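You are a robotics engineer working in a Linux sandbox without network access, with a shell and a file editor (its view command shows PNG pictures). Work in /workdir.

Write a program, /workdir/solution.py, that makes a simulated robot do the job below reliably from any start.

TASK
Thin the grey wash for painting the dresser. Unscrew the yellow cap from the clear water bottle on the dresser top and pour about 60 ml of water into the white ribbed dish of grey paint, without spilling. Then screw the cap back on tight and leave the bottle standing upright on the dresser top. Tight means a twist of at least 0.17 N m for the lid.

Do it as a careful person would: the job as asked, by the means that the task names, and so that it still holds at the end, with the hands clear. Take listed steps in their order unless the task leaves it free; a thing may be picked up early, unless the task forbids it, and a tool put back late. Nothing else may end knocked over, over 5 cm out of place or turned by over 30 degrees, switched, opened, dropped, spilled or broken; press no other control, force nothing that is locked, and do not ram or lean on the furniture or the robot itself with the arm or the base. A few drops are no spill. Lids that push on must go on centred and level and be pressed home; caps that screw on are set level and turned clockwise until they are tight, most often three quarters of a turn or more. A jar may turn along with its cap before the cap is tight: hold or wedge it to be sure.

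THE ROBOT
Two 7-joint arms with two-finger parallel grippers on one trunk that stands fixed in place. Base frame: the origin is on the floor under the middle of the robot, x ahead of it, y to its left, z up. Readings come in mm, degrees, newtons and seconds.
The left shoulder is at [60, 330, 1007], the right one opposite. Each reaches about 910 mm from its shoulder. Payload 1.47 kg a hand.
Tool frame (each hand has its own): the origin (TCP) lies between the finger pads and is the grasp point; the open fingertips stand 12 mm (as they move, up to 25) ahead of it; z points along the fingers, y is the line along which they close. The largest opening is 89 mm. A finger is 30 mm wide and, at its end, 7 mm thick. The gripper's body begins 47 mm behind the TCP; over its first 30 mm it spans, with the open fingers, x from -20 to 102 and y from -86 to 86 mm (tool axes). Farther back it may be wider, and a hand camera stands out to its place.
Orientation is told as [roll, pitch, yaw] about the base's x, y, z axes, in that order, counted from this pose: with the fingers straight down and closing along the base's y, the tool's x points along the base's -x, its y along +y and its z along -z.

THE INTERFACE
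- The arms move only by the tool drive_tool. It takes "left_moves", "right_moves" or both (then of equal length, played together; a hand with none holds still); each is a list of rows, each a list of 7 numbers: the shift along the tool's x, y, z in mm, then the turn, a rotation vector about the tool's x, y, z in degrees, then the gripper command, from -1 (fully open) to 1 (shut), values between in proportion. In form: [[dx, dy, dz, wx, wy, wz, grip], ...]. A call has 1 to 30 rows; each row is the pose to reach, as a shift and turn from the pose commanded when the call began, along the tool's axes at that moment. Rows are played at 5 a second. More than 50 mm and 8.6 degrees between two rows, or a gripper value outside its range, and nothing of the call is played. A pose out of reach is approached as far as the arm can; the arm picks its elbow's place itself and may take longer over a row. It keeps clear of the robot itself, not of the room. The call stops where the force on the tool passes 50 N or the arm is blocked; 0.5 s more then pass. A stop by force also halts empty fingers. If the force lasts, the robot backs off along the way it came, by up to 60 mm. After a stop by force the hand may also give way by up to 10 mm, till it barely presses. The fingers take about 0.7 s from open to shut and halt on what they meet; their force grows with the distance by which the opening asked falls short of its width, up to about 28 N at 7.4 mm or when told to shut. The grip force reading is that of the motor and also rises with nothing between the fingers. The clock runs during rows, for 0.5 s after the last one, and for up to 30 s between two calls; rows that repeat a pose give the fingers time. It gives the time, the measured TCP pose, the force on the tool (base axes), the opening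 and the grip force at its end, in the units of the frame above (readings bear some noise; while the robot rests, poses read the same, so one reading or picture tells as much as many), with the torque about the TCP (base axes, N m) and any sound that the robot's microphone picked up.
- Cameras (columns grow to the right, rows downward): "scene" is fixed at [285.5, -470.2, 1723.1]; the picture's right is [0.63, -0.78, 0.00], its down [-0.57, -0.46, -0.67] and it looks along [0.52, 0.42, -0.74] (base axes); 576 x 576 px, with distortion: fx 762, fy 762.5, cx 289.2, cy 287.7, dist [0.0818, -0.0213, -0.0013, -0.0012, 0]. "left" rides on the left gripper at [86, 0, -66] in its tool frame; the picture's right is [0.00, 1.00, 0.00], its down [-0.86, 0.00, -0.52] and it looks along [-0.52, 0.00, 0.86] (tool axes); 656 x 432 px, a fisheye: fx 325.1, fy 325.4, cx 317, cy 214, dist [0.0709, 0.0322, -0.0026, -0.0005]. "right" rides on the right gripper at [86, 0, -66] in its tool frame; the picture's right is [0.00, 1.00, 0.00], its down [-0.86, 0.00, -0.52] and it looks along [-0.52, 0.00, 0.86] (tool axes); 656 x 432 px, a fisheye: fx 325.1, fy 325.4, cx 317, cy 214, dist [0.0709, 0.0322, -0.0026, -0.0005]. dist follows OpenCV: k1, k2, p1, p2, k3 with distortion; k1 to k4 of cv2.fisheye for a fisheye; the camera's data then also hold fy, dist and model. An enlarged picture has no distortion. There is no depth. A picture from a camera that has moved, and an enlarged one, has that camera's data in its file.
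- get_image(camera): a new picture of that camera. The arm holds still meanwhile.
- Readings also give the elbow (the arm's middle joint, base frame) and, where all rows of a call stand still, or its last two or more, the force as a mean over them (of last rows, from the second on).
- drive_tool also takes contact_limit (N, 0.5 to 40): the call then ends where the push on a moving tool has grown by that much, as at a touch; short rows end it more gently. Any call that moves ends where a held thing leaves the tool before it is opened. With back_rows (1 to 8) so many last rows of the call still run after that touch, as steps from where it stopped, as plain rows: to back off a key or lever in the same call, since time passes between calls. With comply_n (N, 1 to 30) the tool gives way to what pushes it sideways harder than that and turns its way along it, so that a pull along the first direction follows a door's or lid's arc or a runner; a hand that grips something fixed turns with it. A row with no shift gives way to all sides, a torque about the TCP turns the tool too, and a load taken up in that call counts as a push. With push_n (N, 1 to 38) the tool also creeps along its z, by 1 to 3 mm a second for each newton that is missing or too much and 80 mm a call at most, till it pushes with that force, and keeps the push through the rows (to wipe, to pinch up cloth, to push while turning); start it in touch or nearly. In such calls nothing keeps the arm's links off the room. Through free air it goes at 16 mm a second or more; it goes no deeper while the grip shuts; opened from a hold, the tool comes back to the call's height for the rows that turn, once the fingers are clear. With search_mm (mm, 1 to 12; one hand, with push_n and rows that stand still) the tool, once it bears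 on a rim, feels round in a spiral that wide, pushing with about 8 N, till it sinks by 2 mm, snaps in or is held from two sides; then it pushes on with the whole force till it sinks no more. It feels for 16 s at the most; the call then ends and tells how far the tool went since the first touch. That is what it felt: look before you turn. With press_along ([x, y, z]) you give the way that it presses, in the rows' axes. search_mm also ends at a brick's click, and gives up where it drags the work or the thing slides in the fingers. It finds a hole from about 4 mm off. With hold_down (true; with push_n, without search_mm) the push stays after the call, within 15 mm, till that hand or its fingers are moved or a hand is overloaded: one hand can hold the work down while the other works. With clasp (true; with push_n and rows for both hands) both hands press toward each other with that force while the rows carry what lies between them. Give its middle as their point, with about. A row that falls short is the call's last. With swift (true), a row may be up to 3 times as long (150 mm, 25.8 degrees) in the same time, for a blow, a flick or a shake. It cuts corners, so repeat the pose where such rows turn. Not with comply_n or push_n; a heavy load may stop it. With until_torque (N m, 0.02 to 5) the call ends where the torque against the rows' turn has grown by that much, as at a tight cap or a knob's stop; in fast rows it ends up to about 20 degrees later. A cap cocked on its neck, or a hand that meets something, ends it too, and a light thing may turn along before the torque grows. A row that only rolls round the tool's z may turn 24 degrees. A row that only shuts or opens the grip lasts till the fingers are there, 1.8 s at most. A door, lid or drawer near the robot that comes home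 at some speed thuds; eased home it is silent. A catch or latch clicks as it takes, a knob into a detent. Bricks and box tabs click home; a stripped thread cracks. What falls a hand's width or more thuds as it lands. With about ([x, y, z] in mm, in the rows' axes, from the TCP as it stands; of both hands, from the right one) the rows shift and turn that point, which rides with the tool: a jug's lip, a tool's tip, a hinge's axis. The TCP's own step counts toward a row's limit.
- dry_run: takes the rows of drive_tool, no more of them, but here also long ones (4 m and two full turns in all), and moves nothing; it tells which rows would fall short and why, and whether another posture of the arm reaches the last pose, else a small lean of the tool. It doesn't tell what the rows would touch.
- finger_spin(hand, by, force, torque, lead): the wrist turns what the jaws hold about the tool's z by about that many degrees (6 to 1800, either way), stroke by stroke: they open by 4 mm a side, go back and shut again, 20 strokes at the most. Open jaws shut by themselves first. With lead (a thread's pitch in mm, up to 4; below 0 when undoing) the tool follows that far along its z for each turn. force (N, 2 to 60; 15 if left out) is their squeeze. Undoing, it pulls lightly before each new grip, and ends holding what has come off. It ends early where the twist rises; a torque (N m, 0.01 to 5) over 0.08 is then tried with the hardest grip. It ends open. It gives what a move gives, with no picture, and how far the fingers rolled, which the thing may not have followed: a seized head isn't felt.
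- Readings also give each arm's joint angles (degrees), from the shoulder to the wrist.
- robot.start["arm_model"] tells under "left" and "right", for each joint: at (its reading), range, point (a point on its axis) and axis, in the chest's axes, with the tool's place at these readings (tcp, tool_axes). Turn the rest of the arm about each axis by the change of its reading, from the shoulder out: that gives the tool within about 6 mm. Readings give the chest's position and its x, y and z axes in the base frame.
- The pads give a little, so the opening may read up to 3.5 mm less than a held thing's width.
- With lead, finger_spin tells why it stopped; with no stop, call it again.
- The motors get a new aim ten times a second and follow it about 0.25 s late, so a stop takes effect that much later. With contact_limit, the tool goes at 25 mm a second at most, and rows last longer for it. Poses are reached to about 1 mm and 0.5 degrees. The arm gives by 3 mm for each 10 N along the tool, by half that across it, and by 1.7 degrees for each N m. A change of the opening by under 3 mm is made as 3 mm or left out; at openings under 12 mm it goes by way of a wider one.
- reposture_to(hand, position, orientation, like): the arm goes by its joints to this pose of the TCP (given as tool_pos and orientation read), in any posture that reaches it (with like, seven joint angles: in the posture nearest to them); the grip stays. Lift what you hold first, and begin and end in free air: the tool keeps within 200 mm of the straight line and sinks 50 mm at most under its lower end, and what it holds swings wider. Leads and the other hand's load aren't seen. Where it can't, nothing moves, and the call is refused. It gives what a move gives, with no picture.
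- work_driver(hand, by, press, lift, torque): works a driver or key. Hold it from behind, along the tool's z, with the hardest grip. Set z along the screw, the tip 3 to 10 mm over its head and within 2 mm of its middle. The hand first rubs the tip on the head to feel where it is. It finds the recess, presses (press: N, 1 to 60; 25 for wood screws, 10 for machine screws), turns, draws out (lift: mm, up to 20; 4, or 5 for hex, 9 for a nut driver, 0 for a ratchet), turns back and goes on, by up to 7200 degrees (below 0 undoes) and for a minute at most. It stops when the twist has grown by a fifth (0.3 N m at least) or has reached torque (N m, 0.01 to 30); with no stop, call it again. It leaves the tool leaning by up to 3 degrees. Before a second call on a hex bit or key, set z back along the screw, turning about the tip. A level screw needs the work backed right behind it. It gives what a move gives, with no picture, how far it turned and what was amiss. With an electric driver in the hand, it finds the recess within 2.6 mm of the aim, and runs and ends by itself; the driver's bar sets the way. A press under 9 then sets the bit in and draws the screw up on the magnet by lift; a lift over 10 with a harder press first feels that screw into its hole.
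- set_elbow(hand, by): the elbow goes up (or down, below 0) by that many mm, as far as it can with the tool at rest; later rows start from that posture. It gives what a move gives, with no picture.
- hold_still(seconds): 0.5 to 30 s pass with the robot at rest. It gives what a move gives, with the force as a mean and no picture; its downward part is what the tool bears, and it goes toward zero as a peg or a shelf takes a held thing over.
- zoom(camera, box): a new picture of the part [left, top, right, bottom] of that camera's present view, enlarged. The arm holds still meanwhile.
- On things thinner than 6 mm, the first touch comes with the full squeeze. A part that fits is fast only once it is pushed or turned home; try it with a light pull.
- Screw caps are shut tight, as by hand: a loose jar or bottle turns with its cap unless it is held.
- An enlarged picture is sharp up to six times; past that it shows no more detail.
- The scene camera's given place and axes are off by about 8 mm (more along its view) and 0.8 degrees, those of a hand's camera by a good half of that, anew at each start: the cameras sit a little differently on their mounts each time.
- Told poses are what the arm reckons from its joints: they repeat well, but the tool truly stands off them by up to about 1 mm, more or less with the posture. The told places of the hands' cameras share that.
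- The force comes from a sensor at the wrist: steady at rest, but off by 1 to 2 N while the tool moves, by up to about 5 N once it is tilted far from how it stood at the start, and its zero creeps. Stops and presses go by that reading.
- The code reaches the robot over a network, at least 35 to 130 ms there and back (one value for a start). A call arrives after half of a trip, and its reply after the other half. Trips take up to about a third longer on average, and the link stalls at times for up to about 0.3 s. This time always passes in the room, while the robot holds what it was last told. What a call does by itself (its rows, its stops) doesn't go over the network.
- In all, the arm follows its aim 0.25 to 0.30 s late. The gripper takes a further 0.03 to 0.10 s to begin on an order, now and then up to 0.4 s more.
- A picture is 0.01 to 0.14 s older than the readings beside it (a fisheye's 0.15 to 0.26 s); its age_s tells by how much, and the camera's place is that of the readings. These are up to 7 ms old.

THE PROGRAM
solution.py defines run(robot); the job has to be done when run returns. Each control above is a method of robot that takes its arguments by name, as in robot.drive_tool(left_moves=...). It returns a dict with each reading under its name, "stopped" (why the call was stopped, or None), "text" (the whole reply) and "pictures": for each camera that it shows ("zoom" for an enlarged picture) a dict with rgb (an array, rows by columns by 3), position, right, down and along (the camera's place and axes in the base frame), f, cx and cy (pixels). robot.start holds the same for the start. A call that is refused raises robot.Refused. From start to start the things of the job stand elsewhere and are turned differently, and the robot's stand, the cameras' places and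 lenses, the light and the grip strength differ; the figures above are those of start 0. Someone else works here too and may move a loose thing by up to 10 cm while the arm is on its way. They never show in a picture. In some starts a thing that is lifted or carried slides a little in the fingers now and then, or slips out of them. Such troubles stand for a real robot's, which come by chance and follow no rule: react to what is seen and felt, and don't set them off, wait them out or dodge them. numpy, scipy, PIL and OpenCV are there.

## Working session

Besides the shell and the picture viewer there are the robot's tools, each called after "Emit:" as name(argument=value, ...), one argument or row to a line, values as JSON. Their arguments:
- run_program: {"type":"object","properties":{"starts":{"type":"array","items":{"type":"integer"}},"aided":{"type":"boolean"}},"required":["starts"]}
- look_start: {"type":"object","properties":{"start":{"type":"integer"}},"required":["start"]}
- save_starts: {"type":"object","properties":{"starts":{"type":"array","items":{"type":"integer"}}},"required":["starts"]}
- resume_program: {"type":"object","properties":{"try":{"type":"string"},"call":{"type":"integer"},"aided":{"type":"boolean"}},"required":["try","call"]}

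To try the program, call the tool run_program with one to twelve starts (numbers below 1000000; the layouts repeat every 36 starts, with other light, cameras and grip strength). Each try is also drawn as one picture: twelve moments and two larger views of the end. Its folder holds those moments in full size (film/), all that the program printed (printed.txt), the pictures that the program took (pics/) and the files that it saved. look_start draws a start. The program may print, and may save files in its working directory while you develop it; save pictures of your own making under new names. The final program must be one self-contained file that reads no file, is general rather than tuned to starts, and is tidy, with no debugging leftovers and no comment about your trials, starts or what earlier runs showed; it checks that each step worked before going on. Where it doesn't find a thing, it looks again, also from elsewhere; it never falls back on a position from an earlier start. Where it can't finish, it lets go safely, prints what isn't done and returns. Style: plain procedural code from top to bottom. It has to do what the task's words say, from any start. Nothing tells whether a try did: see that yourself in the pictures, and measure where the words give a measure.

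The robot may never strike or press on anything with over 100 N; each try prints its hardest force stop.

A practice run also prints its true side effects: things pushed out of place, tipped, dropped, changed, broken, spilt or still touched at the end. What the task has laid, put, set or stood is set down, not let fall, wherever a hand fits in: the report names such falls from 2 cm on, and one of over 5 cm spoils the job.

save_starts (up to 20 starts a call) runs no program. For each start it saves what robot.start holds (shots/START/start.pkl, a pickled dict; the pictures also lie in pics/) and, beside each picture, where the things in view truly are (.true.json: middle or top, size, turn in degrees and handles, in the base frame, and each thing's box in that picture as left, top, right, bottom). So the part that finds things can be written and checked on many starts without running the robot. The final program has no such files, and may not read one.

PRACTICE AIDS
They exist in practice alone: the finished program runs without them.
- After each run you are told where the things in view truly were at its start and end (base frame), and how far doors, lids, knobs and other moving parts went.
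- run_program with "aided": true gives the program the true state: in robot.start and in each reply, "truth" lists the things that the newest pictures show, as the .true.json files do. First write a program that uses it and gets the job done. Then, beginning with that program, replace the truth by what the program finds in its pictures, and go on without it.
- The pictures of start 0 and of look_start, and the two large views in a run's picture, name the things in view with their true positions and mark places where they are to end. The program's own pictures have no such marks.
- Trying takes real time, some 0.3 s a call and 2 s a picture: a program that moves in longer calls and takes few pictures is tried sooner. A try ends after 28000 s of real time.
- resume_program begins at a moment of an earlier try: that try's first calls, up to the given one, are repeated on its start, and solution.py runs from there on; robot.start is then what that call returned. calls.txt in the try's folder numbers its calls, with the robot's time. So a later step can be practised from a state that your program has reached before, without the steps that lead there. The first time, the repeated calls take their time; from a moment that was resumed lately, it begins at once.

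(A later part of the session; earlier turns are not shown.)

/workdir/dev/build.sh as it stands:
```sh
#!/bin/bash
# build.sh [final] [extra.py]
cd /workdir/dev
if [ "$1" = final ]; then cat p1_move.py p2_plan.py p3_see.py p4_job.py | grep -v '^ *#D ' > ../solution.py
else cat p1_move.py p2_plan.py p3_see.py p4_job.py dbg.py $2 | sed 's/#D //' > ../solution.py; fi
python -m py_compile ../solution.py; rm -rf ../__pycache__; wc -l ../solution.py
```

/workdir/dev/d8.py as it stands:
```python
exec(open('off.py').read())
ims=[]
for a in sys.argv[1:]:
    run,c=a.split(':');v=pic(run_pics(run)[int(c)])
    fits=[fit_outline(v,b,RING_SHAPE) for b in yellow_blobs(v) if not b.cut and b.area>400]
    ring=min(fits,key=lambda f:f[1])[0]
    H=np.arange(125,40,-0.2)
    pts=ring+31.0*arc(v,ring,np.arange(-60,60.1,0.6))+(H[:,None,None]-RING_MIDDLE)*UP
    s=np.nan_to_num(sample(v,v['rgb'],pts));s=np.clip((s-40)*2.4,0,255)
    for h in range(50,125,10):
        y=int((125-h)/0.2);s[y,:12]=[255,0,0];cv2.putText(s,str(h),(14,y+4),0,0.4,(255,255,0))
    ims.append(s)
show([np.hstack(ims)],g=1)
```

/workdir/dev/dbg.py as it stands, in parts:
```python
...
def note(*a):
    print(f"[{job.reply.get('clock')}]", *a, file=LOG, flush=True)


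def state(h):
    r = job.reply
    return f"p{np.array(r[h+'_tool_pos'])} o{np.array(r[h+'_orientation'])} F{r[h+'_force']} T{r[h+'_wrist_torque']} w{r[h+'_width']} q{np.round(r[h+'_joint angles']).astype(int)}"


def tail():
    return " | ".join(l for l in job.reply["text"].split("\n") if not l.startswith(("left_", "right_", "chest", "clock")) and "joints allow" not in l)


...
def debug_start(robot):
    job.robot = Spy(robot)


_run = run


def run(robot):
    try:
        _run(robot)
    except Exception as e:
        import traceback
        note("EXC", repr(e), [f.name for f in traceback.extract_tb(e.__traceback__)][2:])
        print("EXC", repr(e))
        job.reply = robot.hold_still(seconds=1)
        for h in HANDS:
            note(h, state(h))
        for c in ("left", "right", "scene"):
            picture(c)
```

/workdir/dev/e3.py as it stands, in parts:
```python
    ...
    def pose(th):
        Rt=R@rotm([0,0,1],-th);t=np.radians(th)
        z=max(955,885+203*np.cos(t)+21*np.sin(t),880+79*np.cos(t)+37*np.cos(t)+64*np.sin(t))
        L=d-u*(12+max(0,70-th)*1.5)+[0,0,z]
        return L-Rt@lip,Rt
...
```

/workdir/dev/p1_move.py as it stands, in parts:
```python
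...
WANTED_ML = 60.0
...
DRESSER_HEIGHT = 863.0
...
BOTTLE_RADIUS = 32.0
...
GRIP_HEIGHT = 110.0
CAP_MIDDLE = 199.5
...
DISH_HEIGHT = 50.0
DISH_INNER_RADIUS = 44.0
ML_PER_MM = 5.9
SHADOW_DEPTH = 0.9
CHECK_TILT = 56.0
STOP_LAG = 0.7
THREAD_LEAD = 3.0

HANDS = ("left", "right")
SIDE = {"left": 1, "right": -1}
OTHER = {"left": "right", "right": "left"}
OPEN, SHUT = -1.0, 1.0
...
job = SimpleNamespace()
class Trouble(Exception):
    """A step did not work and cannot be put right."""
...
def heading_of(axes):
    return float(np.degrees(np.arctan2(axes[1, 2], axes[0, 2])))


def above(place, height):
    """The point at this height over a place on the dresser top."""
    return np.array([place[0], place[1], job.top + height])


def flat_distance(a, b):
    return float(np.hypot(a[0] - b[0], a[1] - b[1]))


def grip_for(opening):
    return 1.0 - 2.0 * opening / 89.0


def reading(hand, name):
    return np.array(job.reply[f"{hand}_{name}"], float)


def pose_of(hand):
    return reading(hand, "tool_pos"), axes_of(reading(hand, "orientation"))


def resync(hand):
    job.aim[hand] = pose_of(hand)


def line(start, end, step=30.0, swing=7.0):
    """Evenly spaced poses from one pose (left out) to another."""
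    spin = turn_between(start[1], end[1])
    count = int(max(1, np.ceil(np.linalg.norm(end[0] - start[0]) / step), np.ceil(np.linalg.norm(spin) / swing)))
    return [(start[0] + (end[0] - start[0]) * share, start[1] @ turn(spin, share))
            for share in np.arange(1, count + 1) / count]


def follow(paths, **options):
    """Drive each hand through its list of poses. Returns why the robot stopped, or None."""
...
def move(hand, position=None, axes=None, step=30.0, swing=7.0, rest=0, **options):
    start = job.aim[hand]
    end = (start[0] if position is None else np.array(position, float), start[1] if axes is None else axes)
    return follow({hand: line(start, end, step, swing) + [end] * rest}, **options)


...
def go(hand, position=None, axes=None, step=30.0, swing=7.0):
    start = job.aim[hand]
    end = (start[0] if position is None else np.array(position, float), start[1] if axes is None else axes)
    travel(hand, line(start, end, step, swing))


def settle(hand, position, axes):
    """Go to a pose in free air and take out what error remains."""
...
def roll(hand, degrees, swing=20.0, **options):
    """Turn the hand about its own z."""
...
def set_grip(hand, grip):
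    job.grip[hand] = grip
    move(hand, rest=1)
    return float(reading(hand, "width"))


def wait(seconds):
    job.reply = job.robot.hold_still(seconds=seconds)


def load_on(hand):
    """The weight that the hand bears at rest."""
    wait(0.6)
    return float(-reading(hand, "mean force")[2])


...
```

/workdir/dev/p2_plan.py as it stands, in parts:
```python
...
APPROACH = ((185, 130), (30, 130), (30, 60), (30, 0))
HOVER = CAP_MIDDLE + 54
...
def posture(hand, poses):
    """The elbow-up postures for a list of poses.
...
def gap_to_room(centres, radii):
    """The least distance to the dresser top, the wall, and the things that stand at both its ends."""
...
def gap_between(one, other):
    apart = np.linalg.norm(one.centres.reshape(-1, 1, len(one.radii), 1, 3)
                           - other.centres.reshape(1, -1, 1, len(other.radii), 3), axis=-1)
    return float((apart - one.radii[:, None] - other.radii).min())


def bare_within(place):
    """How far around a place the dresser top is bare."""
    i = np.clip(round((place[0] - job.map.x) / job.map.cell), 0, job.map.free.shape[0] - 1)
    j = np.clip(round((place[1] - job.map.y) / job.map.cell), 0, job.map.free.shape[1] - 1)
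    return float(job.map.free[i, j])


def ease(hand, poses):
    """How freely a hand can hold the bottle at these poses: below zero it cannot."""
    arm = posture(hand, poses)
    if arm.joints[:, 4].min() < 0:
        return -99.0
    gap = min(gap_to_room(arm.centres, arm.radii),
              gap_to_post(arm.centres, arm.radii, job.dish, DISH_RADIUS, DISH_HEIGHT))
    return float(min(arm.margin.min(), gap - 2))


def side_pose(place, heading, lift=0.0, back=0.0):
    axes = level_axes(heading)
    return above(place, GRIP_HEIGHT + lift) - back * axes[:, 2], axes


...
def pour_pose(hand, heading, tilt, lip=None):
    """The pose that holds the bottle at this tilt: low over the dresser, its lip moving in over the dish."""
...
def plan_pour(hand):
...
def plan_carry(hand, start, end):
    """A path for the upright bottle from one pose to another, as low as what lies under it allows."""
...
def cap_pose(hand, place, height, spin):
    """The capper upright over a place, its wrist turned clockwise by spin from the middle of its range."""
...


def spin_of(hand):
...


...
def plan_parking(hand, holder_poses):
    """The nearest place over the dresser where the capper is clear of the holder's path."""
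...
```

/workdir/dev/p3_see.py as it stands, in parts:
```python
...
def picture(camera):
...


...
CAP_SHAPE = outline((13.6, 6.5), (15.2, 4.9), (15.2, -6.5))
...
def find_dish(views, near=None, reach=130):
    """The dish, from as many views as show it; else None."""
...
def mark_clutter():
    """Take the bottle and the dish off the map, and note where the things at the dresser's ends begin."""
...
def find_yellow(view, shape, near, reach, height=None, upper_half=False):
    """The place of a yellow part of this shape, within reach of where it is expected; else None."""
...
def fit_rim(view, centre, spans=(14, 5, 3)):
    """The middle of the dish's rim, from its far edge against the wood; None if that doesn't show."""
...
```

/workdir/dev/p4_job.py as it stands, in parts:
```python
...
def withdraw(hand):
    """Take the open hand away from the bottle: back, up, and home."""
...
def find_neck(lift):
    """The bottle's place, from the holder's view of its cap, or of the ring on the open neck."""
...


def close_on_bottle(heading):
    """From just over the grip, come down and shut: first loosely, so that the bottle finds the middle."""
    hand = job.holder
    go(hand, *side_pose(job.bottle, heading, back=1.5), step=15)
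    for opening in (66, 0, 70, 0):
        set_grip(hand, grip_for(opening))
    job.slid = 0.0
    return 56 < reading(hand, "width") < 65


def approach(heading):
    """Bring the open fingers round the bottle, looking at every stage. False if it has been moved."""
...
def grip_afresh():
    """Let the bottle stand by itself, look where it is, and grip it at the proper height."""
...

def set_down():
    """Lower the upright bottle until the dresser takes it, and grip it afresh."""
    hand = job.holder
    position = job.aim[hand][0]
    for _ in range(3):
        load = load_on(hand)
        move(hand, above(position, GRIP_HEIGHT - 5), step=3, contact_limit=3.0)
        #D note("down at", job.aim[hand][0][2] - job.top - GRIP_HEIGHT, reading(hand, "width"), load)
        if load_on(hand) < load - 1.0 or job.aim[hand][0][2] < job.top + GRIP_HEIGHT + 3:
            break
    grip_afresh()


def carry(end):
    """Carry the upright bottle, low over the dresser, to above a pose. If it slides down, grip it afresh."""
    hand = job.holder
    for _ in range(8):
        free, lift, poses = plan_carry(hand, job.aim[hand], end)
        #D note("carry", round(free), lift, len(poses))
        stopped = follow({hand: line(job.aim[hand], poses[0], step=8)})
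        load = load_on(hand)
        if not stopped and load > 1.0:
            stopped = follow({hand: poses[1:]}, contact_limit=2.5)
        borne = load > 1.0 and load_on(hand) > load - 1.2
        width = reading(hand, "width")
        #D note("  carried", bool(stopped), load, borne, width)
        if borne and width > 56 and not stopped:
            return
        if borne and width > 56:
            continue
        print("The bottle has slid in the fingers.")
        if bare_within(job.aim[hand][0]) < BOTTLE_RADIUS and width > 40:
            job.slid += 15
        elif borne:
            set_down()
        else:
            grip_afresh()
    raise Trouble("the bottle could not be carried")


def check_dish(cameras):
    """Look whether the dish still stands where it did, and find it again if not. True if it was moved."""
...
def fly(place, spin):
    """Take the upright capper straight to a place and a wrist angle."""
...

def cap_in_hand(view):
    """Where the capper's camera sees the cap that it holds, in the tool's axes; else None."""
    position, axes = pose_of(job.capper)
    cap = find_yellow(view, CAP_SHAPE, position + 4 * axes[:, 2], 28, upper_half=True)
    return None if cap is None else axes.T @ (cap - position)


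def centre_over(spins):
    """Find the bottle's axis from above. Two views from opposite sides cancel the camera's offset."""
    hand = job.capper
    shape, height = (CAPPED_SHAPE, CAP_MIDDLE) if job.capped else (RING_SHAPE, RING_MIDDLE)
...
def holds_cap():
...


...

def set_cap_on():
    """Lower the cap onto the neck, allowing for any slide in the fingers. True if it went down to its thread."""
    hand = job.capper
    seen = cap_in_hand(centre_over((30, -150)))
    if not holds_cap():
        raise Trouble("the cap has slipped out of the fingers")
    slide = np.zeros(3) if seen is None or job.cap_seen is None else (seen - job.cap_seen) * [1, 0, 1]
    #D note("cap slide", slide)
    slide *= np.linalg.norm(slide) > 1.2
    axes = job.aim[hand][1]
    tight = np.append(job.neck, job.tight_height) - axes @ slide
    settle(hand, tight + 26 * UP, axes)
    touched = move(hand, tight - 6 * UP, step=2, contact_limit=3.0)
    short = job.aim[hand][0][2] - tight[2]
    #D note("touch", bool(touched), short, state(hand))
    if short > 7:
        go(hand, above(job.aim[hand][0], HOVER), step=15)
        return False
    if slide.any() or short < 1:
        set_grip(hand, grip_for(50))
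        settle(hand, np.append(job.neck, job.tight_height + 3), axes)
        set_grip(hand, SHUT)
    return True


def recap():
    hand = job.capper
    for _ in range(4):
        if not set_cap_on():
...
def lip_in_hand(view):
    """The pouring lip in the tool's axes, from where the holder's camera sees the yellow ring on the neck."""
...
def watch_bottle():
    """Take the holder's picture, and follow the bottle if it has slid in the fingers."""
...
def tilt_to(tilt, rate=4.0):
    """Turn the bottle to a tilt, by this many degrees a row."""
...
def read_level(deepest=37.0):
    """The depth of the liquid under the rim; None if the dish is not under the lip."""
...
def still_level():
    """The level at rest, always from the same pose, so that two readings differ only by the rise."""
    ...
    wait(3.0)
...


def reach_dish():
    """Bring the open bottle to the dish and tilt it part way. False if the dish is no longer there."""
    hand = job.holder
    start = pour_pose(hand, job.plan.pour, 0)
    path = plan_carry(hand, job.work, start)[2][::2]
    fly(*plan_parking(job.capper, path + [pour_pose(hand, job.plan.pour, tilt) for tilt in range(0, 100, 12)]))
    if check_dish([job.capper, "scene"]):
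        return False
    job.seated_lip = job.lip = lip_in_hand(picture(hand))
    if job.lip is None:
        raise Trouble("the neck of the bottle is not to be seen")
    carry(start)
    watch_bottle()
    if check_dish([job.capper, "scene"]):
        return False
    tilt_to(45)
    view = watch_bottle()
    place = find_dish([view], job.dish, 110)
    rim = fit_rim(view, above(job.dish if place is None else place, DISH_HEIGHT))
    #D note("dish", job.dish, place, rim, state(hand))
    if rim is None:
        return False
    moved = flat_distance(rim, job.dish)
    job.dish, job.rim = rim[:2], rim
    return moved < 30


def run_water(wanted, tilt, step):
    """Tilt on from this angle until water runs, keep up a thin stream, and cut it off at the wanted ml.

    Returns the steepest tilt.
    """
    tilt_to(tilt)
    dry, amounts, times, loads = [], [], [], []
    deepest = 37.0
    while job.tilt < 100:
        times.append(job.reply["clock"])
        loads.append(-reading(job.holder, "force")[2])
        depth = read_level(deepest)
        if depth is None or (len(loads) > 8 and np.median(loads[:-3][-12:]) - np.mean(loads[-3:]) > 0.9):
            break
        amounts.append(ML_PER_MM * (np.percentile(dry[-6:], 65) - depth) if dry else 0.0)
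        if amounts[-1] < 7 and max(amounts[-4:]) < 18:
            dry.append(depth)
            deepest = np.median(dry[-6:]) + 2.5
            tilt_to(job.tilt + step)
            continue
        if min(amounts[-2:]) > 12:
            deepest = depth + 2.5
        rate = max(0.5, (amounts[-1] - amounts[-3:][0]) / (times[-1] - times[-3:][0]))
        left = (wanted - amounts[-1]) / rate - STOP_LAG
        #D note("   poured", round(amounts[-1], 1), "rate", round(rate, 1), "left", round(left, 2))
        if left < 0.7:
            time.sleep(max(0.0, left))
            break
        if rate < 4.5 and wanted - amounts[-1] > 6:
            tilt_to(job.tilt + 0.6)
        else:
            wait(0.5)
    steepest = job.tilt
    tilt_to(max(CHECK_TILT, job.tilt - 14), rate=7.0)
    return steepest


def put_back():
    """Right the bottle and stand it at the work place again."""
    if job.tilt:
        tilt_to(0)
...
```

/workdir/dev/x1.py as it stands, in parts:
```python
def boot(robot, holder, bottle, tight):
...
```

View /workdir/pics/v.png

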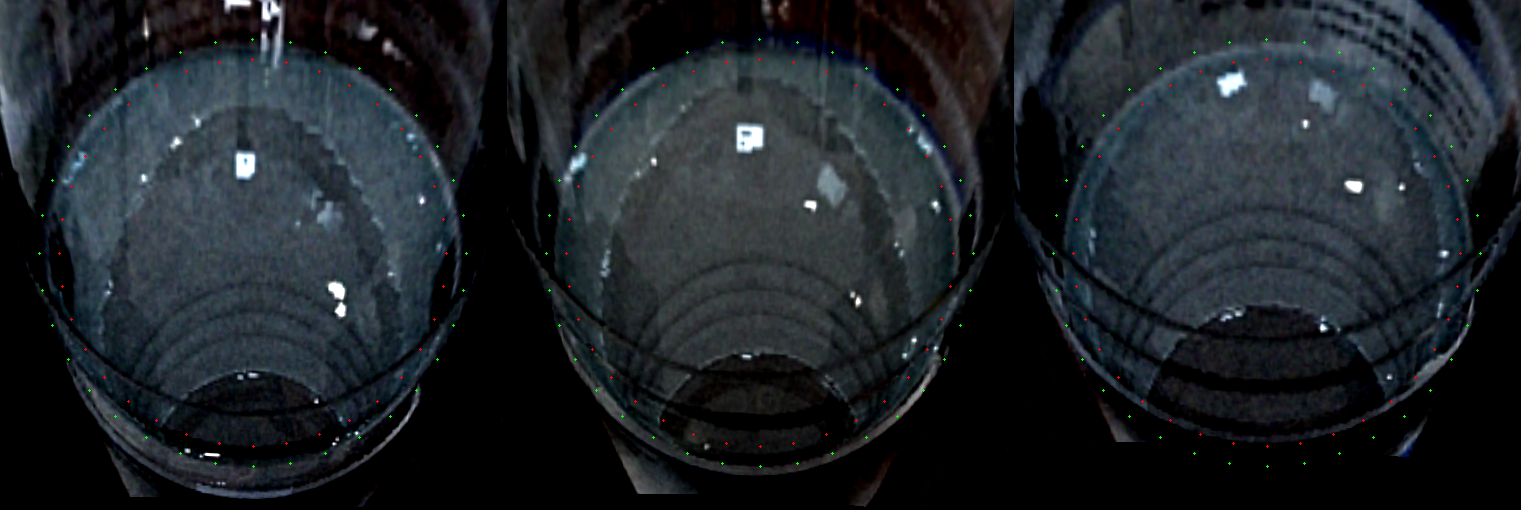

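```bash
cd /workdir/dev
python - <<'EOF'
import re
p=open('p1_move.py').read()
p=p.replace("ML_PER_MM = 5.9","ML_PER_MM = 6.2").replace("STOP_LAG = 0.7","STOP_LAG = 0.2").replace("THREAD_LEAD = 3.0\n","THREAD_LEAD = 3.0\nTHREAD_TRAVEL = 3.2\n")
open('p1_move.py','w').write(p)
s=open('p4_job.py').read()
def sub(name,new):
    global s
    m=re.search(r'^def '+name+r'\(.*?(?=^\n\n(def |# ---)|\Z)',s,re.S|re.M)
    s=s[:m.start()]+new.strip('\n')+'\n'+s[m.end():]
sub('close_on_bottle','''
def close_on_bottle(heading):
    """From just over the grip, come down and shut: first loosely, so that the bottle finds the middle."""
    hand = job.holder
    go(hand, *side_pose(job.bottle, heading, back=1.5), step=15)
    job.empty_load = load_on(hand)
    for opening in (66, 0, 70, 0):
        set_grip(hand, grip_for(opening))
    job.slid = 0.0
    return 56 < reading(hand, "width") < 65
''')
sub('set_down','''
def lower(hand, height):
    """Lower a hand toward this height over the dresser, until a second touch confirms the first."""
    for _ in range(4):
        start = job.aim[hand][0]
        move(hand, above(start, height - 5), step=3, contact_limit=3.0)
        #D note("down at", job.aim[hand][0][2] - job.top - height, reading(hand, "width"))
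        if not job.top + height + 3 < job.aim[hand][0][2] < start[2] - 1.5:
            return


def set_down():
    lower(job.holder, GRIP_HEIGHT)
    grip_afresh()
''')
sub('carry','''
def carry(end):
    """Carry the upright bottle, low over the dresser, to above a pose. If it slides down, grip it afresh."""
    hand = job.holder
    for _ in range(8):
        free, lift, poses = plan_carry(hand, job.aim[hand], end)
        #D note("carry", round(free), lift, len(poses))
        stopped = follow({hand: line(job.aim[hand], poses[0], step=8)})
        load = load_on(hand) - job.empty_load
        if not stopped and load > 1.0:
            stopped = follow({hand: poses[1:]}, contact_limit=2.5)
        borne = load > 1.0 and load_on(hand) - job.empty_load > load - 1.2
        width = reading(hand, "width")
        #D note("  carried", bool(stopped), round(load, 2), borne, width)
        if borne and width > 56:
            if not stopped:
                return
            continue
        print("The bottle has slid in the fingers.")
        if can_stand(job.aim[hand][0]) or width < 40:
            set_down()
        else:
            job.slid += 15
    raise Trouble("the bottle could not be carried")
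''')
sub('cap_in_hand','''
def cap_in_hand(view):
    """How far along the fingers the capper's camera sees the cap that they hold; None if it doesn't."""
    position, axes = pose_of(job.capper)
    cap = find_yellow(view, CAP_SHAPE, position + 4 * axes[:, 2], 28, upper_half=True)
    if cap is None:
        return None
    eye, sight = axes.T @ (view["position"] - position), axes.T @ (cap - view["position"])
    return float(eye[2] - eye[0] * sight[2] / sight[0])
''')
sub('set_cap_on','''
def set_cap_on():
    """Lower the cap onto the neck, feeling for it if need be. True if it went down to its thread."""
    hand = job.capper
    seen = cap_in_hand(centre_over((30, -150)))
    if not holds_cap():
        raise Trouble("the cap has slipped out of the fingers")
    known = seen is not None and job.cap_seen is not None
    seat = np.append(job.neck, job.tight_height + THREAD_TRAVEL)
    expected = seat[2] + (seen - job.cap_seen if known else 0.0)
    axes = job.aim[hand][1]
    settle(hand, np.append(job.neck, expected + 22), axes)
    move(hand, np.append(job.neck, expected - 9), step=2, contact_limit=3.0)
    #D note("cap slide", round(expected - seat[2], 1), "touch", job.aim[hand][0] - seat, reading(hand, "force"))
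    for _ in range(2):
        if job.aim[hand][0][2] > expected + 2 or not known:
            move(hand, push_n=8.0, search_mm=5.0, rest=1)
            #D note("   searched", job.aim[hand][0] - seat, reading(hand, "width"), tail()[:120])
    off = job.aim[hand][0] - seat
    if job.aim[hand][0][2] > expected + 3 or not holds_cap():
        go(hand, above(job.aim[hand][0], HOVER), step=15)
        return False
    if abs(off[2]) > 1.2 or np.hypot(*off[:2]) > 2:
        set_grip(hand, grip_for(50))
        settle(hand, seat, axes)
        set_grip(hand, SHUT)
    return True
''')
sub('reach_dish','''
def reach_dish():
    """Bring the open bottle to the dish and tilt it part way. False if the dish is no longer there."""
    hand = job.holder
    start = pour_pose(hand, job.plan.pour, 0)
    path = plan_carry(hand, job.work, start)[2][::2]
    fly(*plan_parking(job.capper, path + [pour_pose(hand, job.plan.pour, tilt) for tilt in range(0, 100, 12)]))
    if check_dish([job.capper, "scene"]):
        return False
    job.seated_lip = job.lip = lip_in_hand(picture(hand))
    if job.lip is None:
        raise Trouble("the neck of the bottle is not to be seen")
    carry(start)
    watch_bottle()
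    if job.slid > 10 and can_stand(start[0]):
        print("The bottle has slid in the fingers.")
        set_down()
        carry(start)
        watch_bottle()
    if check_dish([job.capper, "scene"]):
        return False
    tilt_to(45)
    view = watch_bottle()
    place = find_dish([view], job.dish, 110)
    rim = fit_rim(view, above(job.dish if place is None else place, DISH_HEIGHT))
    #D note("dish", job.dish, place, rim, state(hand))
    if rim is None:
        return False
    moved = flat_distance(rim, job.dish)
    job.dish, job.rim = rim[:2], rim
    return moved < 30
''')
sub('run_water','''
def run_water(wanted, tilt, step):
    """Tilt on from this angle until water runs, keep up a thin stream, and cut it off at the wanted ml.

    Returns the steepest tilt, and how much seemed to run out.
    """
    tilt_to(tilt)
    dry, amounts, times, loads = [], [], [], []
    deepest, lost = 37.0, 0.0
    while job.tilt < 100:
        times.append(job.reply["clock"])
        loads.append(-reading(job.holder, "force")[2])
        if len(loads) > 8 and np.median(loads[:-3][-12:]) - np.mean(loads[-3:]) > 0.9:
            lost = wanted
            break
        depth = read_level(deepest)
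        if depth is None:
            break
        amounts.append(ML_PER_MM * (np.percentile(dry[-6:], 65) - depth) if dry else 0.0)
        if amounts[-1] < 7 and max(amounts[-4:]) < 18:
            dry.append(depth)
            deepest = np.median(dry[-6:]) + 2.5
            tilt_to(job.tilt + step)
            continue
        if min(amounts[-2:]) > 12:
            deepest, lost = depth + 2.5, min(amounts[-2:])
        rate = max(0.5, (amounts[-1] - amounts[-3:][0]) / (times[-1] - times[-3:][0]))
        left = (wanted - amounts[-1]) / rate - STOP_LAG
        #D note("   poured", round(amounts[-1], 1), "rate", round(rate, 1), "left", round(left, 2))
        if left < 0.7:
            time.sleep(max(0.0, left))
            break
        if rate < 4.5 and wanted - amounts[-1] > 6:
            tilt_to(job.tilt + 0.6)
        else:
            wait(0.5)
    steepest = job.tilt
    tilt_to(max(CHECK_TILT, job.tilt - 14), rate=7.0)
    return steepest, lost
''')
sub('pour','''
def find_dish_again():
    print("The dish is not where it was; looking again.")
    put_back()
    check_dish([job.capper, "scene"])
    mark_clutter()
    plan = plan_pour(job.holder)
    if not plan:
        raise Trouble("the dish is out of reach")
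    job.plan.pour = plan[2]


def pour():
    """Pour, measure the rise of the wash at rest, and top up while it falls short."""
    before, expected = None, 0.0
    tilt, step = CHECK_TILT + 8, 1.2
    for _ in range(7):
        depth = still_level() if job.tilt or reach_dish() else None
        if depth is None:
            find_dish_again()
            continue
        before = depth if before is None else before
        poured = (before - depth) * ML_PER_MM
        #D note("POURED", round(poured, 1))
        if poured > WANTED_ML + 15:
            raise Trouble(f"too much ran out, about {poured:.0f} ml")
        if poured > WANTED_ML - 7:
            print(f"Poured about {poured:.0f} ml.")
            return
        if poured < expected - 25:
            raise Trouble("water ran out, but the level in the dish does not show it")
        steepest, lost = run_water(WANTED_ML - poured, tilt, step)
        expected, tilt, step = poured + lost, steepest - 4, 0.5 if lost else step
    raise Trouble("the dish did not fill")
''')
sub('run','''
def park_capper():
    """Open the capper and take it away. A cap that it still holds is set down on the dresser first."""
    hand = job.capper
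    if job.aim[hand][0][2] < job.top + CAP_MIDDLE + 12:
        set_grip(hand, grip_for(55))
    position = job.aim[hand][0]
    go(hand, above(position, max(HOVER, position[2] - job.top)), step=15)
    if job.grip[hand] == SHUT and holds_cap():
        place = plan_cap_rest(hand)
        fly(above(place, HOVER), 0)
        fly(above(place, 60), 0)
        lower(hand, 15)
        set_grip(hand, grip_for(55))
        fly(above(place, HOVER), 0)
    fly(above((400, SIDE[hand] * 220), 380), spin_of(hand))


def release_bottle():
    """Let go of the standing bottle, take the hand away, and look that the bottle stands."""
    hand = job.holder
    if job.grip[hand] != OPEN:
        if job.tilt:
            tilt_to(0)
        if job.aim[hand][0][2] > job.top + GRIP_HEIGHT + 3:
            lower(hand, GRIP_HEIGHT)
        job.bottle = job.aim[hand][0][:2]
        for opening in (66, 89):
            set_grip(hand, grip_for(opening))
    position, axes = job.aim[hand]
    go(hand, *side_pose(position, heading_of(axes), APPROACH[-1][0], back=60), step=15)
    stands = find_neck(0) is not None
    withdraw(hand)
    if not stands:
        raise Trouble("it is not to be seen upright where it was left")


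def attempt(step, what):
    """Take one step of the job. If it fails, say what isn't done."""
    try:
        step()
        return True
    except (Trouble, job.robot.Refused) as reason:
        print(f"Not done: {what}: {reason}.")
        #D note("NOT DONE", what, reason); snapshot()
        for hand in HANDS:
            resync(hand)
        return False


def run(robot):
    job.robot, job.reply, job.top = robot, robot.start, DRESSER_HEIGHT
    job.capped, job.slid, job.tilt = True, 0.0, 0.0
    #D debug_start(robot)
    job.aim = {hand: pose_of(hand) for hand in HANDS}
    job.grip = {hand: OPEN for hand in HANDS}
    chest = np.array(robot.start["chest position"], float)
    job.shoulder = {hand: chest + [60, SIDE[hand] * 330, 0] for hand in HANDS}
    if not attempt(take_bottle, "taking the bottle, and all that follows"):
        return
    if attempt(bring_to_work, "bringing the bottle to both hands, and all that follows"):
        if attempt(uncap, "unscrewing the cap, and all that follows"):
            attempt(pour, "pouring 60 ml")
            if attempt(put_back, "putting the bottle back and capping it"):
                attempt(recap, "screwing the cap on")
        attempt(park_capper, "taking the hand away from the cap")
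    attempt(release_bottle, "leaving the bottle standing")
''')
open('p4_job.py','w').write(s)
s=open('p2_plan.py').read()
s=s.replace('''def ease(hand, poses):''','''def can_stand(place):
    return place[0] > job.front + BOTTLE_RADIUS and bare_within(place) > BOTTLE_RADIUS


def ease(hand, poses):''')
s=s.rstrip('\n')+'''


def plan_cap_rest(hand):
    """A bare place on the dresser, away from the bottle and its holder, that the capper can reach down to."""
    holder = posture(OTHER[hand], [job.aim[OTHER[hand]]])
    places = [np.array([x, y]) for x in job.front + np.arange(40, 260, 30) for y in range(-360, 361, 30)]
    for place in sorted(places, key=lambda p: flat_distance(p, job.bottle)):
        if bare_within(place) > 40 and flat_distance(place, job.bottle) > 150 and flat_distance(place, job.dish) > 130:
            arm = posture(hand, [cap_pose(hand, place, height, 0) for height in (HOVER, 150, 50)])
            if arm.margin.min() > 4 and gap_between(arm, holder) > 25 and gap_to_room(arm.centres, arm.radii) > 10:
                return place
    raise Trouble("there is no room to set the cap down")


'''
open('p2_plan.py','w').write(s)
s=open('dbg.py').read()
s=s.replace('''_run = run
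''','''def snapshot():
    for h in HANDS:
        note(h, state(h))
    for c in ("left", "right", "scene"):
        picture(c)


_run = run
''').replace('''        for h in HANDS:
            note(h, state(h))
        for c in ("left", "right", "scene"):
            picture(c)
''','''        snapshot()
''')
open('dbg.py','w').write(s)
EOF
tail -20 dbg.py; ./build.sh; sed -n 140,152p ../runs/015_start8/calls.txt;  tail -12 ../runs/015_start8/calls.txt
```

```text
def snapshot():
    for h in HANDS:
        note(h, state(h))
    for c in ("left", "right", "scene"):
        picture(c)


_run = run


def run(robot):
    try:
        _run(robot)
    except Exception as e:
        import traceback
        note("EXC", repr(e), [f.name for f in traceback.extract_tb(e.__traceback__)][2:])
        print("EXC", repr(e))
        job.reply = robot.hold_still(seconds=1)
        snapshot()
1437 ../solution.py
140 172.2 s get_image
141 173.2 s drive_tool
142 174.3 s hold_still
143 175.1 s drive_tool
144 176.2 s hold_still
145 179.7 s drive_tool
146 197.6 s finger_spin
147 198.8 s drive_tool
148 200.2 s drive_tool
149 202.7 s drive_tool
150 204.1 s drive_tool
151 205.7 s drive_tool
152 206.9 s drive_tool
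143 175.1 s drive_tool
144 176.2 s hold_still
145 179.7 s drive_tool
146 197.6 s finger_spin
147 198.8 s drive_tool
148 200.2 s drive_tool
149 202.7 s drive_tool
150 204.1 s drive_tool
151 205.7 s drive_tool
152 206.9 s drive_tool
153 208.5 s drive_tool
154 210.6 s drive_tool
```

```bash
cd /workdir/dev; python - <<'EOF'
s=open('x1.py').read()
open('boot.py','w').write(s[:s.index('def run(robot)')])
EOF
cat boot.py > x2.py; cat >> x2.py <<'EOF'
def run(robot):
    boot(robot, "right", [576.8, 197.3], 1066.6)
    hand = job.capper
    set_grip(hand, SHUT); wait(1)
    t0 = reading(hand, "wrist_torque")[2]; y0 = reading(hand, "orientation")[2]
    out = []
    for k in range(22):
        roll(hand, -1.0 if k < 10 else -2.0); 
        out.append((round(reading(hand, "orientation")[2] - y0, 1), round(reading(hand, "wrist_torque")[2] - t0, 2)))
    note("undo", t0, [(float(a), float(b)) for a, b in out])
    out = []
    for k in range(26):
        roll(hand, 2.0)
        out.append((round(reading(hand, "orientation")[2] - y0, 1), round(reading(hand, "wrist_torque")[2] - t0, 2)))
        if abs(out[-1][1]) > 0.7: break
    note("do", [(float(a), float(b)) for a, b in out])
EOF
./build.sh dbg x2.py
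```

```text
1470 ../solution.py
```

Emit:
resume_program(
  try="015_start8",
  call=146,
  aided=true,
)

```text
start 8: the program ran to its end; ended at 235 s after 44 calls; force stops 0; side effects: water is still touched; water/cap is still touched; picture: runs/017_start8/film.png
truly, at the start (base frame, mm): water bottle middle [583.0, 192.0, 964.0], turned 21.0 degrees; paint dish middle [772.0, -43.0, 888.0], turned -132.0 degrees; lid middle [583.0, 192.0, 1063.0], turned 21.0 degrees; paint brush middle [610.0, -160.0, 871.0], turned -90.0 degrees
truly, at the end (base frame, mm): water bottle middle [577.0, 198.0, 965.0], turned 23.0 degrees; paint dish middle [772.0, -43.0, 888.0], turned -132.0 degrees; lid middle [577.0, 198.0, 1063.0], turned 24.0 degrees; dinner candle middle [790.0, 434.0, 1089.0], turned -90.0 degrees; wooden candle block middle [767.0, 500.0, 948.0], turned -71.0 degrees; paint brush middle [610.0, -160.0, 871.0], turned -90.0 degrees; long drawer middle [642.0, -50.0, 692.0], slid to 0.0 (shut 0.0, open 300.0); dinner candle middle [743.0, 566.0, 1089.0], turned -90.0 degrees; folded t-shirt middle [698.0, -90.0, 664.0], turned -90.0 degrees
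truly, parts that move: long drawer slides from 0 (shut) to 300 (open) mm: 0 at the start, 0 to 0 on the way, 0 at the end
```

```bash
cd /workdir/dev; grep -v "^   pic" ../runs/017_start8/log.txt | cut -c1-700
```

```text
[219.8] undo 0.01 [(0.6, -0.22), (1.6, -0.31), (2.6, -0.31), (3.8, -0.31), (4.5, -0.31), (5.5, -0.3), (6.5, -0.31), (7.5, -0.3), (8.5, -0.3), (9.6, -0.28), (11.7, -0.25), (13.6, -0.22), (15.6, -0.2), (17.8, -0.17), (19.8, -0.15), (21.8, -0.12), (24.0, -0.09), (26.1, -0.08), (28.0, -0.05), (30.0, -0.04), (31.9, -0.03), (34.1, -0.04)]
[235.4] do [(32.4, 0.01), (30.2, 0.01), (28.3, 0.02), (26.2, 0.05), (24.2, 0.07), (22.3, 0.08), (20.5, 0.11), (18.4, 0.13), (16.6, 0.15), (14.4, 0.18), (12.4, 0.21), (10.8, 0.22), (8.4, 0.24), (6.6, 0.27), (4.6, 0.28), (2.7, 0.29), (0.7, 0.29), (-1.1, 0.46), (-2.3, 0.75)]
```

```bash
cd /workdir/dev; ./build.sh
```

```text
1437 ../solution.py
```

Emit:
run_program(
  starts=[5,10,11,12,13,14,15,16,17,18,19,20],
  aided=true,
)

```text
start 5: the program ran to its end; ended at 230 s after 172 calls; force stops 0; side effects: none; picture: runs/018_start5/film.png
truly, at the start (base frame, mm): water bottle middle [689.0, -61.0, 964.0], turned -55.0 degrees; paint dish middle [548.0, -13.0, 888.0], turned 14.0 degrees; lid middle [689.0, -61.0, 1063.0], turned -55.0 degrees
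truly, at the end (base frame, mm): water bottle middle [518.0, -190.0, 964.0], turned -67.0 degrees; paint dish middle [548.0, -13.0, 888.0], turned 14.0 degrees; lid middle [518.0, -190.0, 1063.0], turned -61.0 degrees; paint brush middle [610.0, -260.0, 871.0], turned -90.0 degrees
truly, parts that move: long drawer slides from 0 (shut) to 300 (open) mm: 0 at the start, 0 to 0 on the way, 0 at the end; keepsake box lid turns from 0 (shut) to 100 (open) degrees: -0 at the start, -0 to -0 on the way, -0 at the end
Poured about 64 ml.

start 10: the program ran to its end; ended at 212 s after 153 calls; force stops 0; side effects: none; picture: runs/018_start10/film.png
truly, at the start (base frame, mm): water bottle middle [573.0, 229.0, 964.0], turned 133.0 degrees; paint dish middle [540.0, -40.0, 888.0], turned 123.0 degrees; lid middle [573.0, 229.0, 1063.0], turned 133.0 degrees
truly, at the end (base frame, mm): water bottle middle [572.0, 231.0, 964.0], turned 134.0 degrees; paint dish middle [540.0, -40.0, 888.0], turned 123.0 degrees; lid middle [572.0, 231.0, 1063.0], turned 140.0 degrees
truly, parts that move: long drawer slides from 0 (shut) to 300 (open) mm: 0 at the start, 0 to 0 on the way, 0 at the end
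Poured about 58 ml.

start 11: the program ran to its end; ended at 231 s after 169 calls; force stops 0; side effects: none; picture: runs/018_start11/film.png
truly, at the start (base frame, mm): water bottle middle [730.0, -48.0, 964.0], turned 15.0 degrees; paint dish middle [562.0, 44.0, 888.0], turned 116.0 degrees; paint brush middle [516.0, -300.0, 871.0], turned -90.0 degrees; lid middle [730.0, -48.0, 1063.0], turned 15.0 degrees
truly, at the end (base frame, mm): water bottle middle [553.0, -129.0, 964.0], turned 6.0 degrees; paint dish middle [562.0, 44.0, 888.0], turned 116.0 degrees; lid middle [553.0, -129.0, 1063.0], turned 10.0 degrees; paint brush middle [516.0, -300.0, 871.0], turned -90.0 degrees
truly, parts that move: long drawer slides from 0 (shut) to 300 (open) mm: 0 at the start, 0 to 0 on the way, 0 at the end; keepsake box lid turns from 0 (shut) to 100 (open) degrees: -0 at the start, -0 to -0 on the way, -0 at the end
Poured about 59 ml.

start 12: the program ran to its end; ended at 253 s after 189 calls; force stops 0; side effects: none; picture: runs/018_start12/film.png
truly, at the start (base frame, mm): water bottle middle [734.0, -7.0, 964.0], turned -135.0 degrees; paint dish middle [534.0, 150.0, 888.0], turned 135.0 degrees; lid middle [734.0, -7.0, 1063.0], turned -135.0 degrees
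truly, at the end (base frame, mm): water bottle middle [549.0, -25.0, 964.0], turned -135.0 degrees; paint dish middle [534.0, 150.0, 888.0], turned 135.0 degrees; lid middle [549.0, -25.0, 1063.0], turned -129.0 degrees; paint brush middle [610.0, -248.0, 871.0], turned -90.0 degrees
truly, parts that move: long drawer slides from 0 (shut) to 300 (open) mm: 0 at the start, 0 to 0 on the way, 0 at the end; keepsake box lid turns from 0 (shut) to 100 (open) degrees: -0 at the start, -0 to -0 on the way, -0 at the end
Poured about 59 ml.

start 13: the program ran to its end; ended at 231 s after 178 calls; force stops 0; side effects: none; picture: runs/018_start13/film.png
truly, at the start (base frame, mm): water bottle middle [471.0, 223.0, 964.0], turned 89.0 degrees; paint dish middle [650.0, -148.0, 888.0], turned 178.0 degrees; lid middle [471.0, 223.0, 1063.0], turned 89.0 degrees
truly, at the end (base frame, mm): water bottle middle [529.0, -24.0, 964.0], turned 84.0 degrees; paint dish middle [650.0, -148.0, 888.0], turned 178.0 degrees; lid middle [529.0, -24.0, 1063.0], turned 88.0 degrees
truly, parts that move: long drawer slides from 0 (shut) to 300 (open) mm: 0 at the start, 0 to 0 on the way, 0 at the end; keepsake box lid turns from 0 (shut) to 100 (open) degrees: -0 at the start, -0 to -0 on the way, -0 at the end
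Poured about 62 ml.

start 14: the program ran to its end; ended at 268 s after 199 calls; force stops 0; side effects: none; picture: runs/018_start14/film.png
truly, at the start (base frame, mm): water bottle middle [524.0, 146.0, 964.0], turned 69.0 degrees; paint dish middle [744.0, -69.0, 888.0], turned 59.0 degrees; lid middle [524.0, 146.0, 1063.0], turned 69.0 degrees
truly, at the end (base frame, mm): water bottle middle [530.0, 147.0, 964.0], turned 60.0 degrees; paint dish middle [744.0, -69.0, 888.0], turned 59.0 degrees; lid middle [530.0, 147.0, 1063.0], turned 71.0 degrees; paint brush middle [560.0, -317.0, 871.0], turned -90.0 degrees; dinner candle middle [740.0, 434.0, 1089.0], turned -90.0 degrees
truly, parts that move: long drawer slides from 0 (shut) to 300 (open) mm: 0 at the start, 0 to 0 on the way, 0 at the end
The dish is not where it was; looking again.
The dish is not where it was; looking again.
Poured about 69 ml.

start 15: the program ran to its end; ended at 203 s after 152 calls; force stops 0; side effects: none; picture: runs/018_start15/film.png
truly, at the start (base frame, mm): water bottle middle [631.0, 324.0, 964.0], turned 54.0 degrees; paint dish middle [648.0, 134.0, 888.0], turned 82.0 degrees; lid middle [631.0, 324.0, 1063.0], turned 54.0 degrees
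truly, at the end (base frame, mm): water bottle middle [627.0, 328.0, 964.0], turned 55.0 degrees; paint dish middle [648.0, 134.0, 888.0], turned 82.0 degrees; lid middle [627.0, 328.0, 1063.0], turned 60.0 degrees; paint brush middle [660.0, -105.0, 871.0], turned -90.0 degrees
truly, parts that move: long drawer slides from 0 (shut) to 300 (open) mm: 0 at the start, 0 to 0 on the way, 0 at the end; left small drawer slides from 0 (shut) to 300 (open) mm: 0 at the start, 0 to 0 on the way, 0 at the end; lamp knob turns from 0 (shut) to 90 (open) degrees: 0 at the start, 0 to 0 on the way, 0 at the end
Poured about 55 ml.

start 16: the program ran to its end; ended at 243 s after 175 calls; force stops 0; side effects: none; picture: runs/018_start16/film.png
truly, at the start (base frame, mm): water bottle middle [578.0, 403.0, 964.0], turned -37.0 degrees; paint dish middle [666.0, 166.0, 888.0], turned 148.0 degrees; lid middle [578.0, 403.0, 1063.0], turned -37.0 degrees
truly, at the end (base frame, mm): water bottle middle [527.0, 20.0, 964.0], turned -55.0 degrees; paint dish middle [666.0, 166.0, 888.0], turned 148.0 degrees; lid middle [527.0, 20.0, 1063.0], turned -50.0 degrees; paint brush middle [610.0, -116.0, 871.0], turned -90.0 degrees
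truly, parts that move: lamp knob turns from 0 (shut) to 90 (open) degrees: 0 at the start, 0 to 0 on the way, 0 at the end; left small drawer slides from 0 (shut) to 300 (open) mm: 0 at the start, 0 to 0 on the way, 0 at the end; long drawer slides from 0 (shut) to 300 (open) mm: 0 at the start, 0 to 0 on the way, 0 at the end; keepsake box lid turns from 0 (shut) to 100 (open) degrees: -0 at the start, -0 to -0 on the way, -0 at the end
Poured about 61 ml.

start 17: the program ran to its end; ended at 418 s after 329 calls; force stops 0; side effects: none; picture: runs/018_start17/film.png
truly, at the start (base frame, mm): water bottle middle [614.0, 362.0, 964.0], turned -72.0 degrees; paint dish middle [736.0, 31.0, 888.0], turned -148.0 degrees; lid middle [614.0, 362.0, 1063.0], turned -72.0 degrees
truly, at the end (base frame, mm): water bottle middle [578.0, -55.0, 964.0], turned -85.0 degrees; paint dish middle [736.0, 31.0, 888.0], turned -148.0 degrees; lid middle [578.0, -55.0, 1063.0], turned -89.0 degrees; paint brush middle [610.0, -221.0, 871.0], turned -90.0 degrees
truly, parts that move: lamp knob turns from 0 (shut) to 90 (open) degrees: 0 at the start, 0 to 0 on the way, 0 at the end; left small drawer slides from 0 (shut) to 300 (open) mm: 0 at the start, 0 to 0 on the way, 0 at the end; long drawer slides from 0 (shut) to 300 (open) mm: 0 at the start, 0 to 0 on the way, 0 at the end; keepsake box lid turns from 0 (shut) to 100 (open) degrees: -0 at the start, -0 to -0 on the way, -0 at the end
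The bottle has slid in the fingers.
The dish is not where it was; looking again.
The dish is not where it was; looking again.
The dish is not where it was; looking again.
The dish is not where it was; looking again.
The dish is not where it was; looking again.
The dish is not where it was; looking again.
The dish is not where it was; looking again.
Not done: pouring 60 ml: the dish did not fill.

start 18: the program ran to its end; ended at 246 s after 173 calls; force stops 0; side effects: none; picture: runs/018_start18/film.png
truly, at the start (base frame, mm): water bottle middle [744.0, 348.0, 964.0], turned 89.0 degrees; paint dish middle [767.0, -74.0, 888.0], turned -148.0 degrees
truly, at the end (base frame, mm): water bottle middle [578.0, -78.0, 964.0], turned 64.0 degrees; paint dish middle [767.0, -74.0, 888.0], turned -148.0 degrees; lid middle [578.0, -78.0, 1063.0], turned 71.0 degrees
truly, parts that move: lamp knob turns from 0 (shut) to 90 (open) degrees: 0 at the start, 0 to 0 on the way, 0 at the end; left small drawer slides from 0 (shut) to 300 (open) mm: 0 at the start, 0 to 0 on the way, 0 at the end; long drawer slides from 0 (shut) to 300 (open) mm: 0 at the start, 0 to 0 on the way, 0 at the end; keepsake box lid turns from 0 (shut) to 100 (open) degrees: -0 at the start, -0 to -0 on the way, -0 at the end
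Poured about 61 ml.

start 19: the program ran to its end; ended at 343 s after 195 calls; force stops 0; side effects: none; picture: runs/018_start19/film.png
truly, at the start (base frame, mm): water bottle middle [740.0, 102.0, 964.0], turned 12.0 degrees; paint dish middle [699.0, -54.0, 888.0], turned -107.0 degrees
truly, at the end (base frame, mm): water bottle middle [578.0, 40.0, 964.0], turned 26.0 degrees; paint dish middle [699.0, -54.0, 888.0], turned -107.0 degrees; lid middle [578.0, 40.0, 1066.0], turned 67.0 degrees; paint brush middle [585.0, -300.0, 871.0], turned -90.0 degrees
truly, parts that move: long drawer slides from 0 (shut) to 300 (open) mm: 0 at the start, 0 to 0 on the way, 0 at the end
Poured about 62 ml.
The cap did not run down its thread; setting it on again.
Not done: screwing the cap on: the left hand did not reach its place.

start 20: the program ran to its end; ended at 225 s after 169 calls; force stops 0; side effects: none; picture: runs/018_start20/film.png
truly, at the start (base frame, mm): water bottle middle [687.0, 123.0, 964.0], turned 173.0 degrees; paint dish middle [585.0, -72.0, 888.0], turned -126.0 degrees; lid middle [687.0, 123.0, 1063.0], turned 173.0 degrees
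truly, at the end (base frame, mm): water bottle middle [485.0, -10.0, 964.0], turned 160.0 degrees; paint dish middle [585.0, -72.0, 888.0], turned -126.0 degrees; lid middle [485.0, -10.0, 1063.0], turned 167.0 degrees; paint brush middle [560.0, -337.0, 871.0], turned -90.0 degrees
truly, parts that move: long drawer slides from 0 (shut) to 300 (open) mm: 0 at the start, 0 to 0 on the way, 0 at the end; keepsake box lid turns from 0 (shut) to 100 (open) degrees: -0 at the start, -0 to -0 on the way, -0 at the end
Poured about 58 ml.
```

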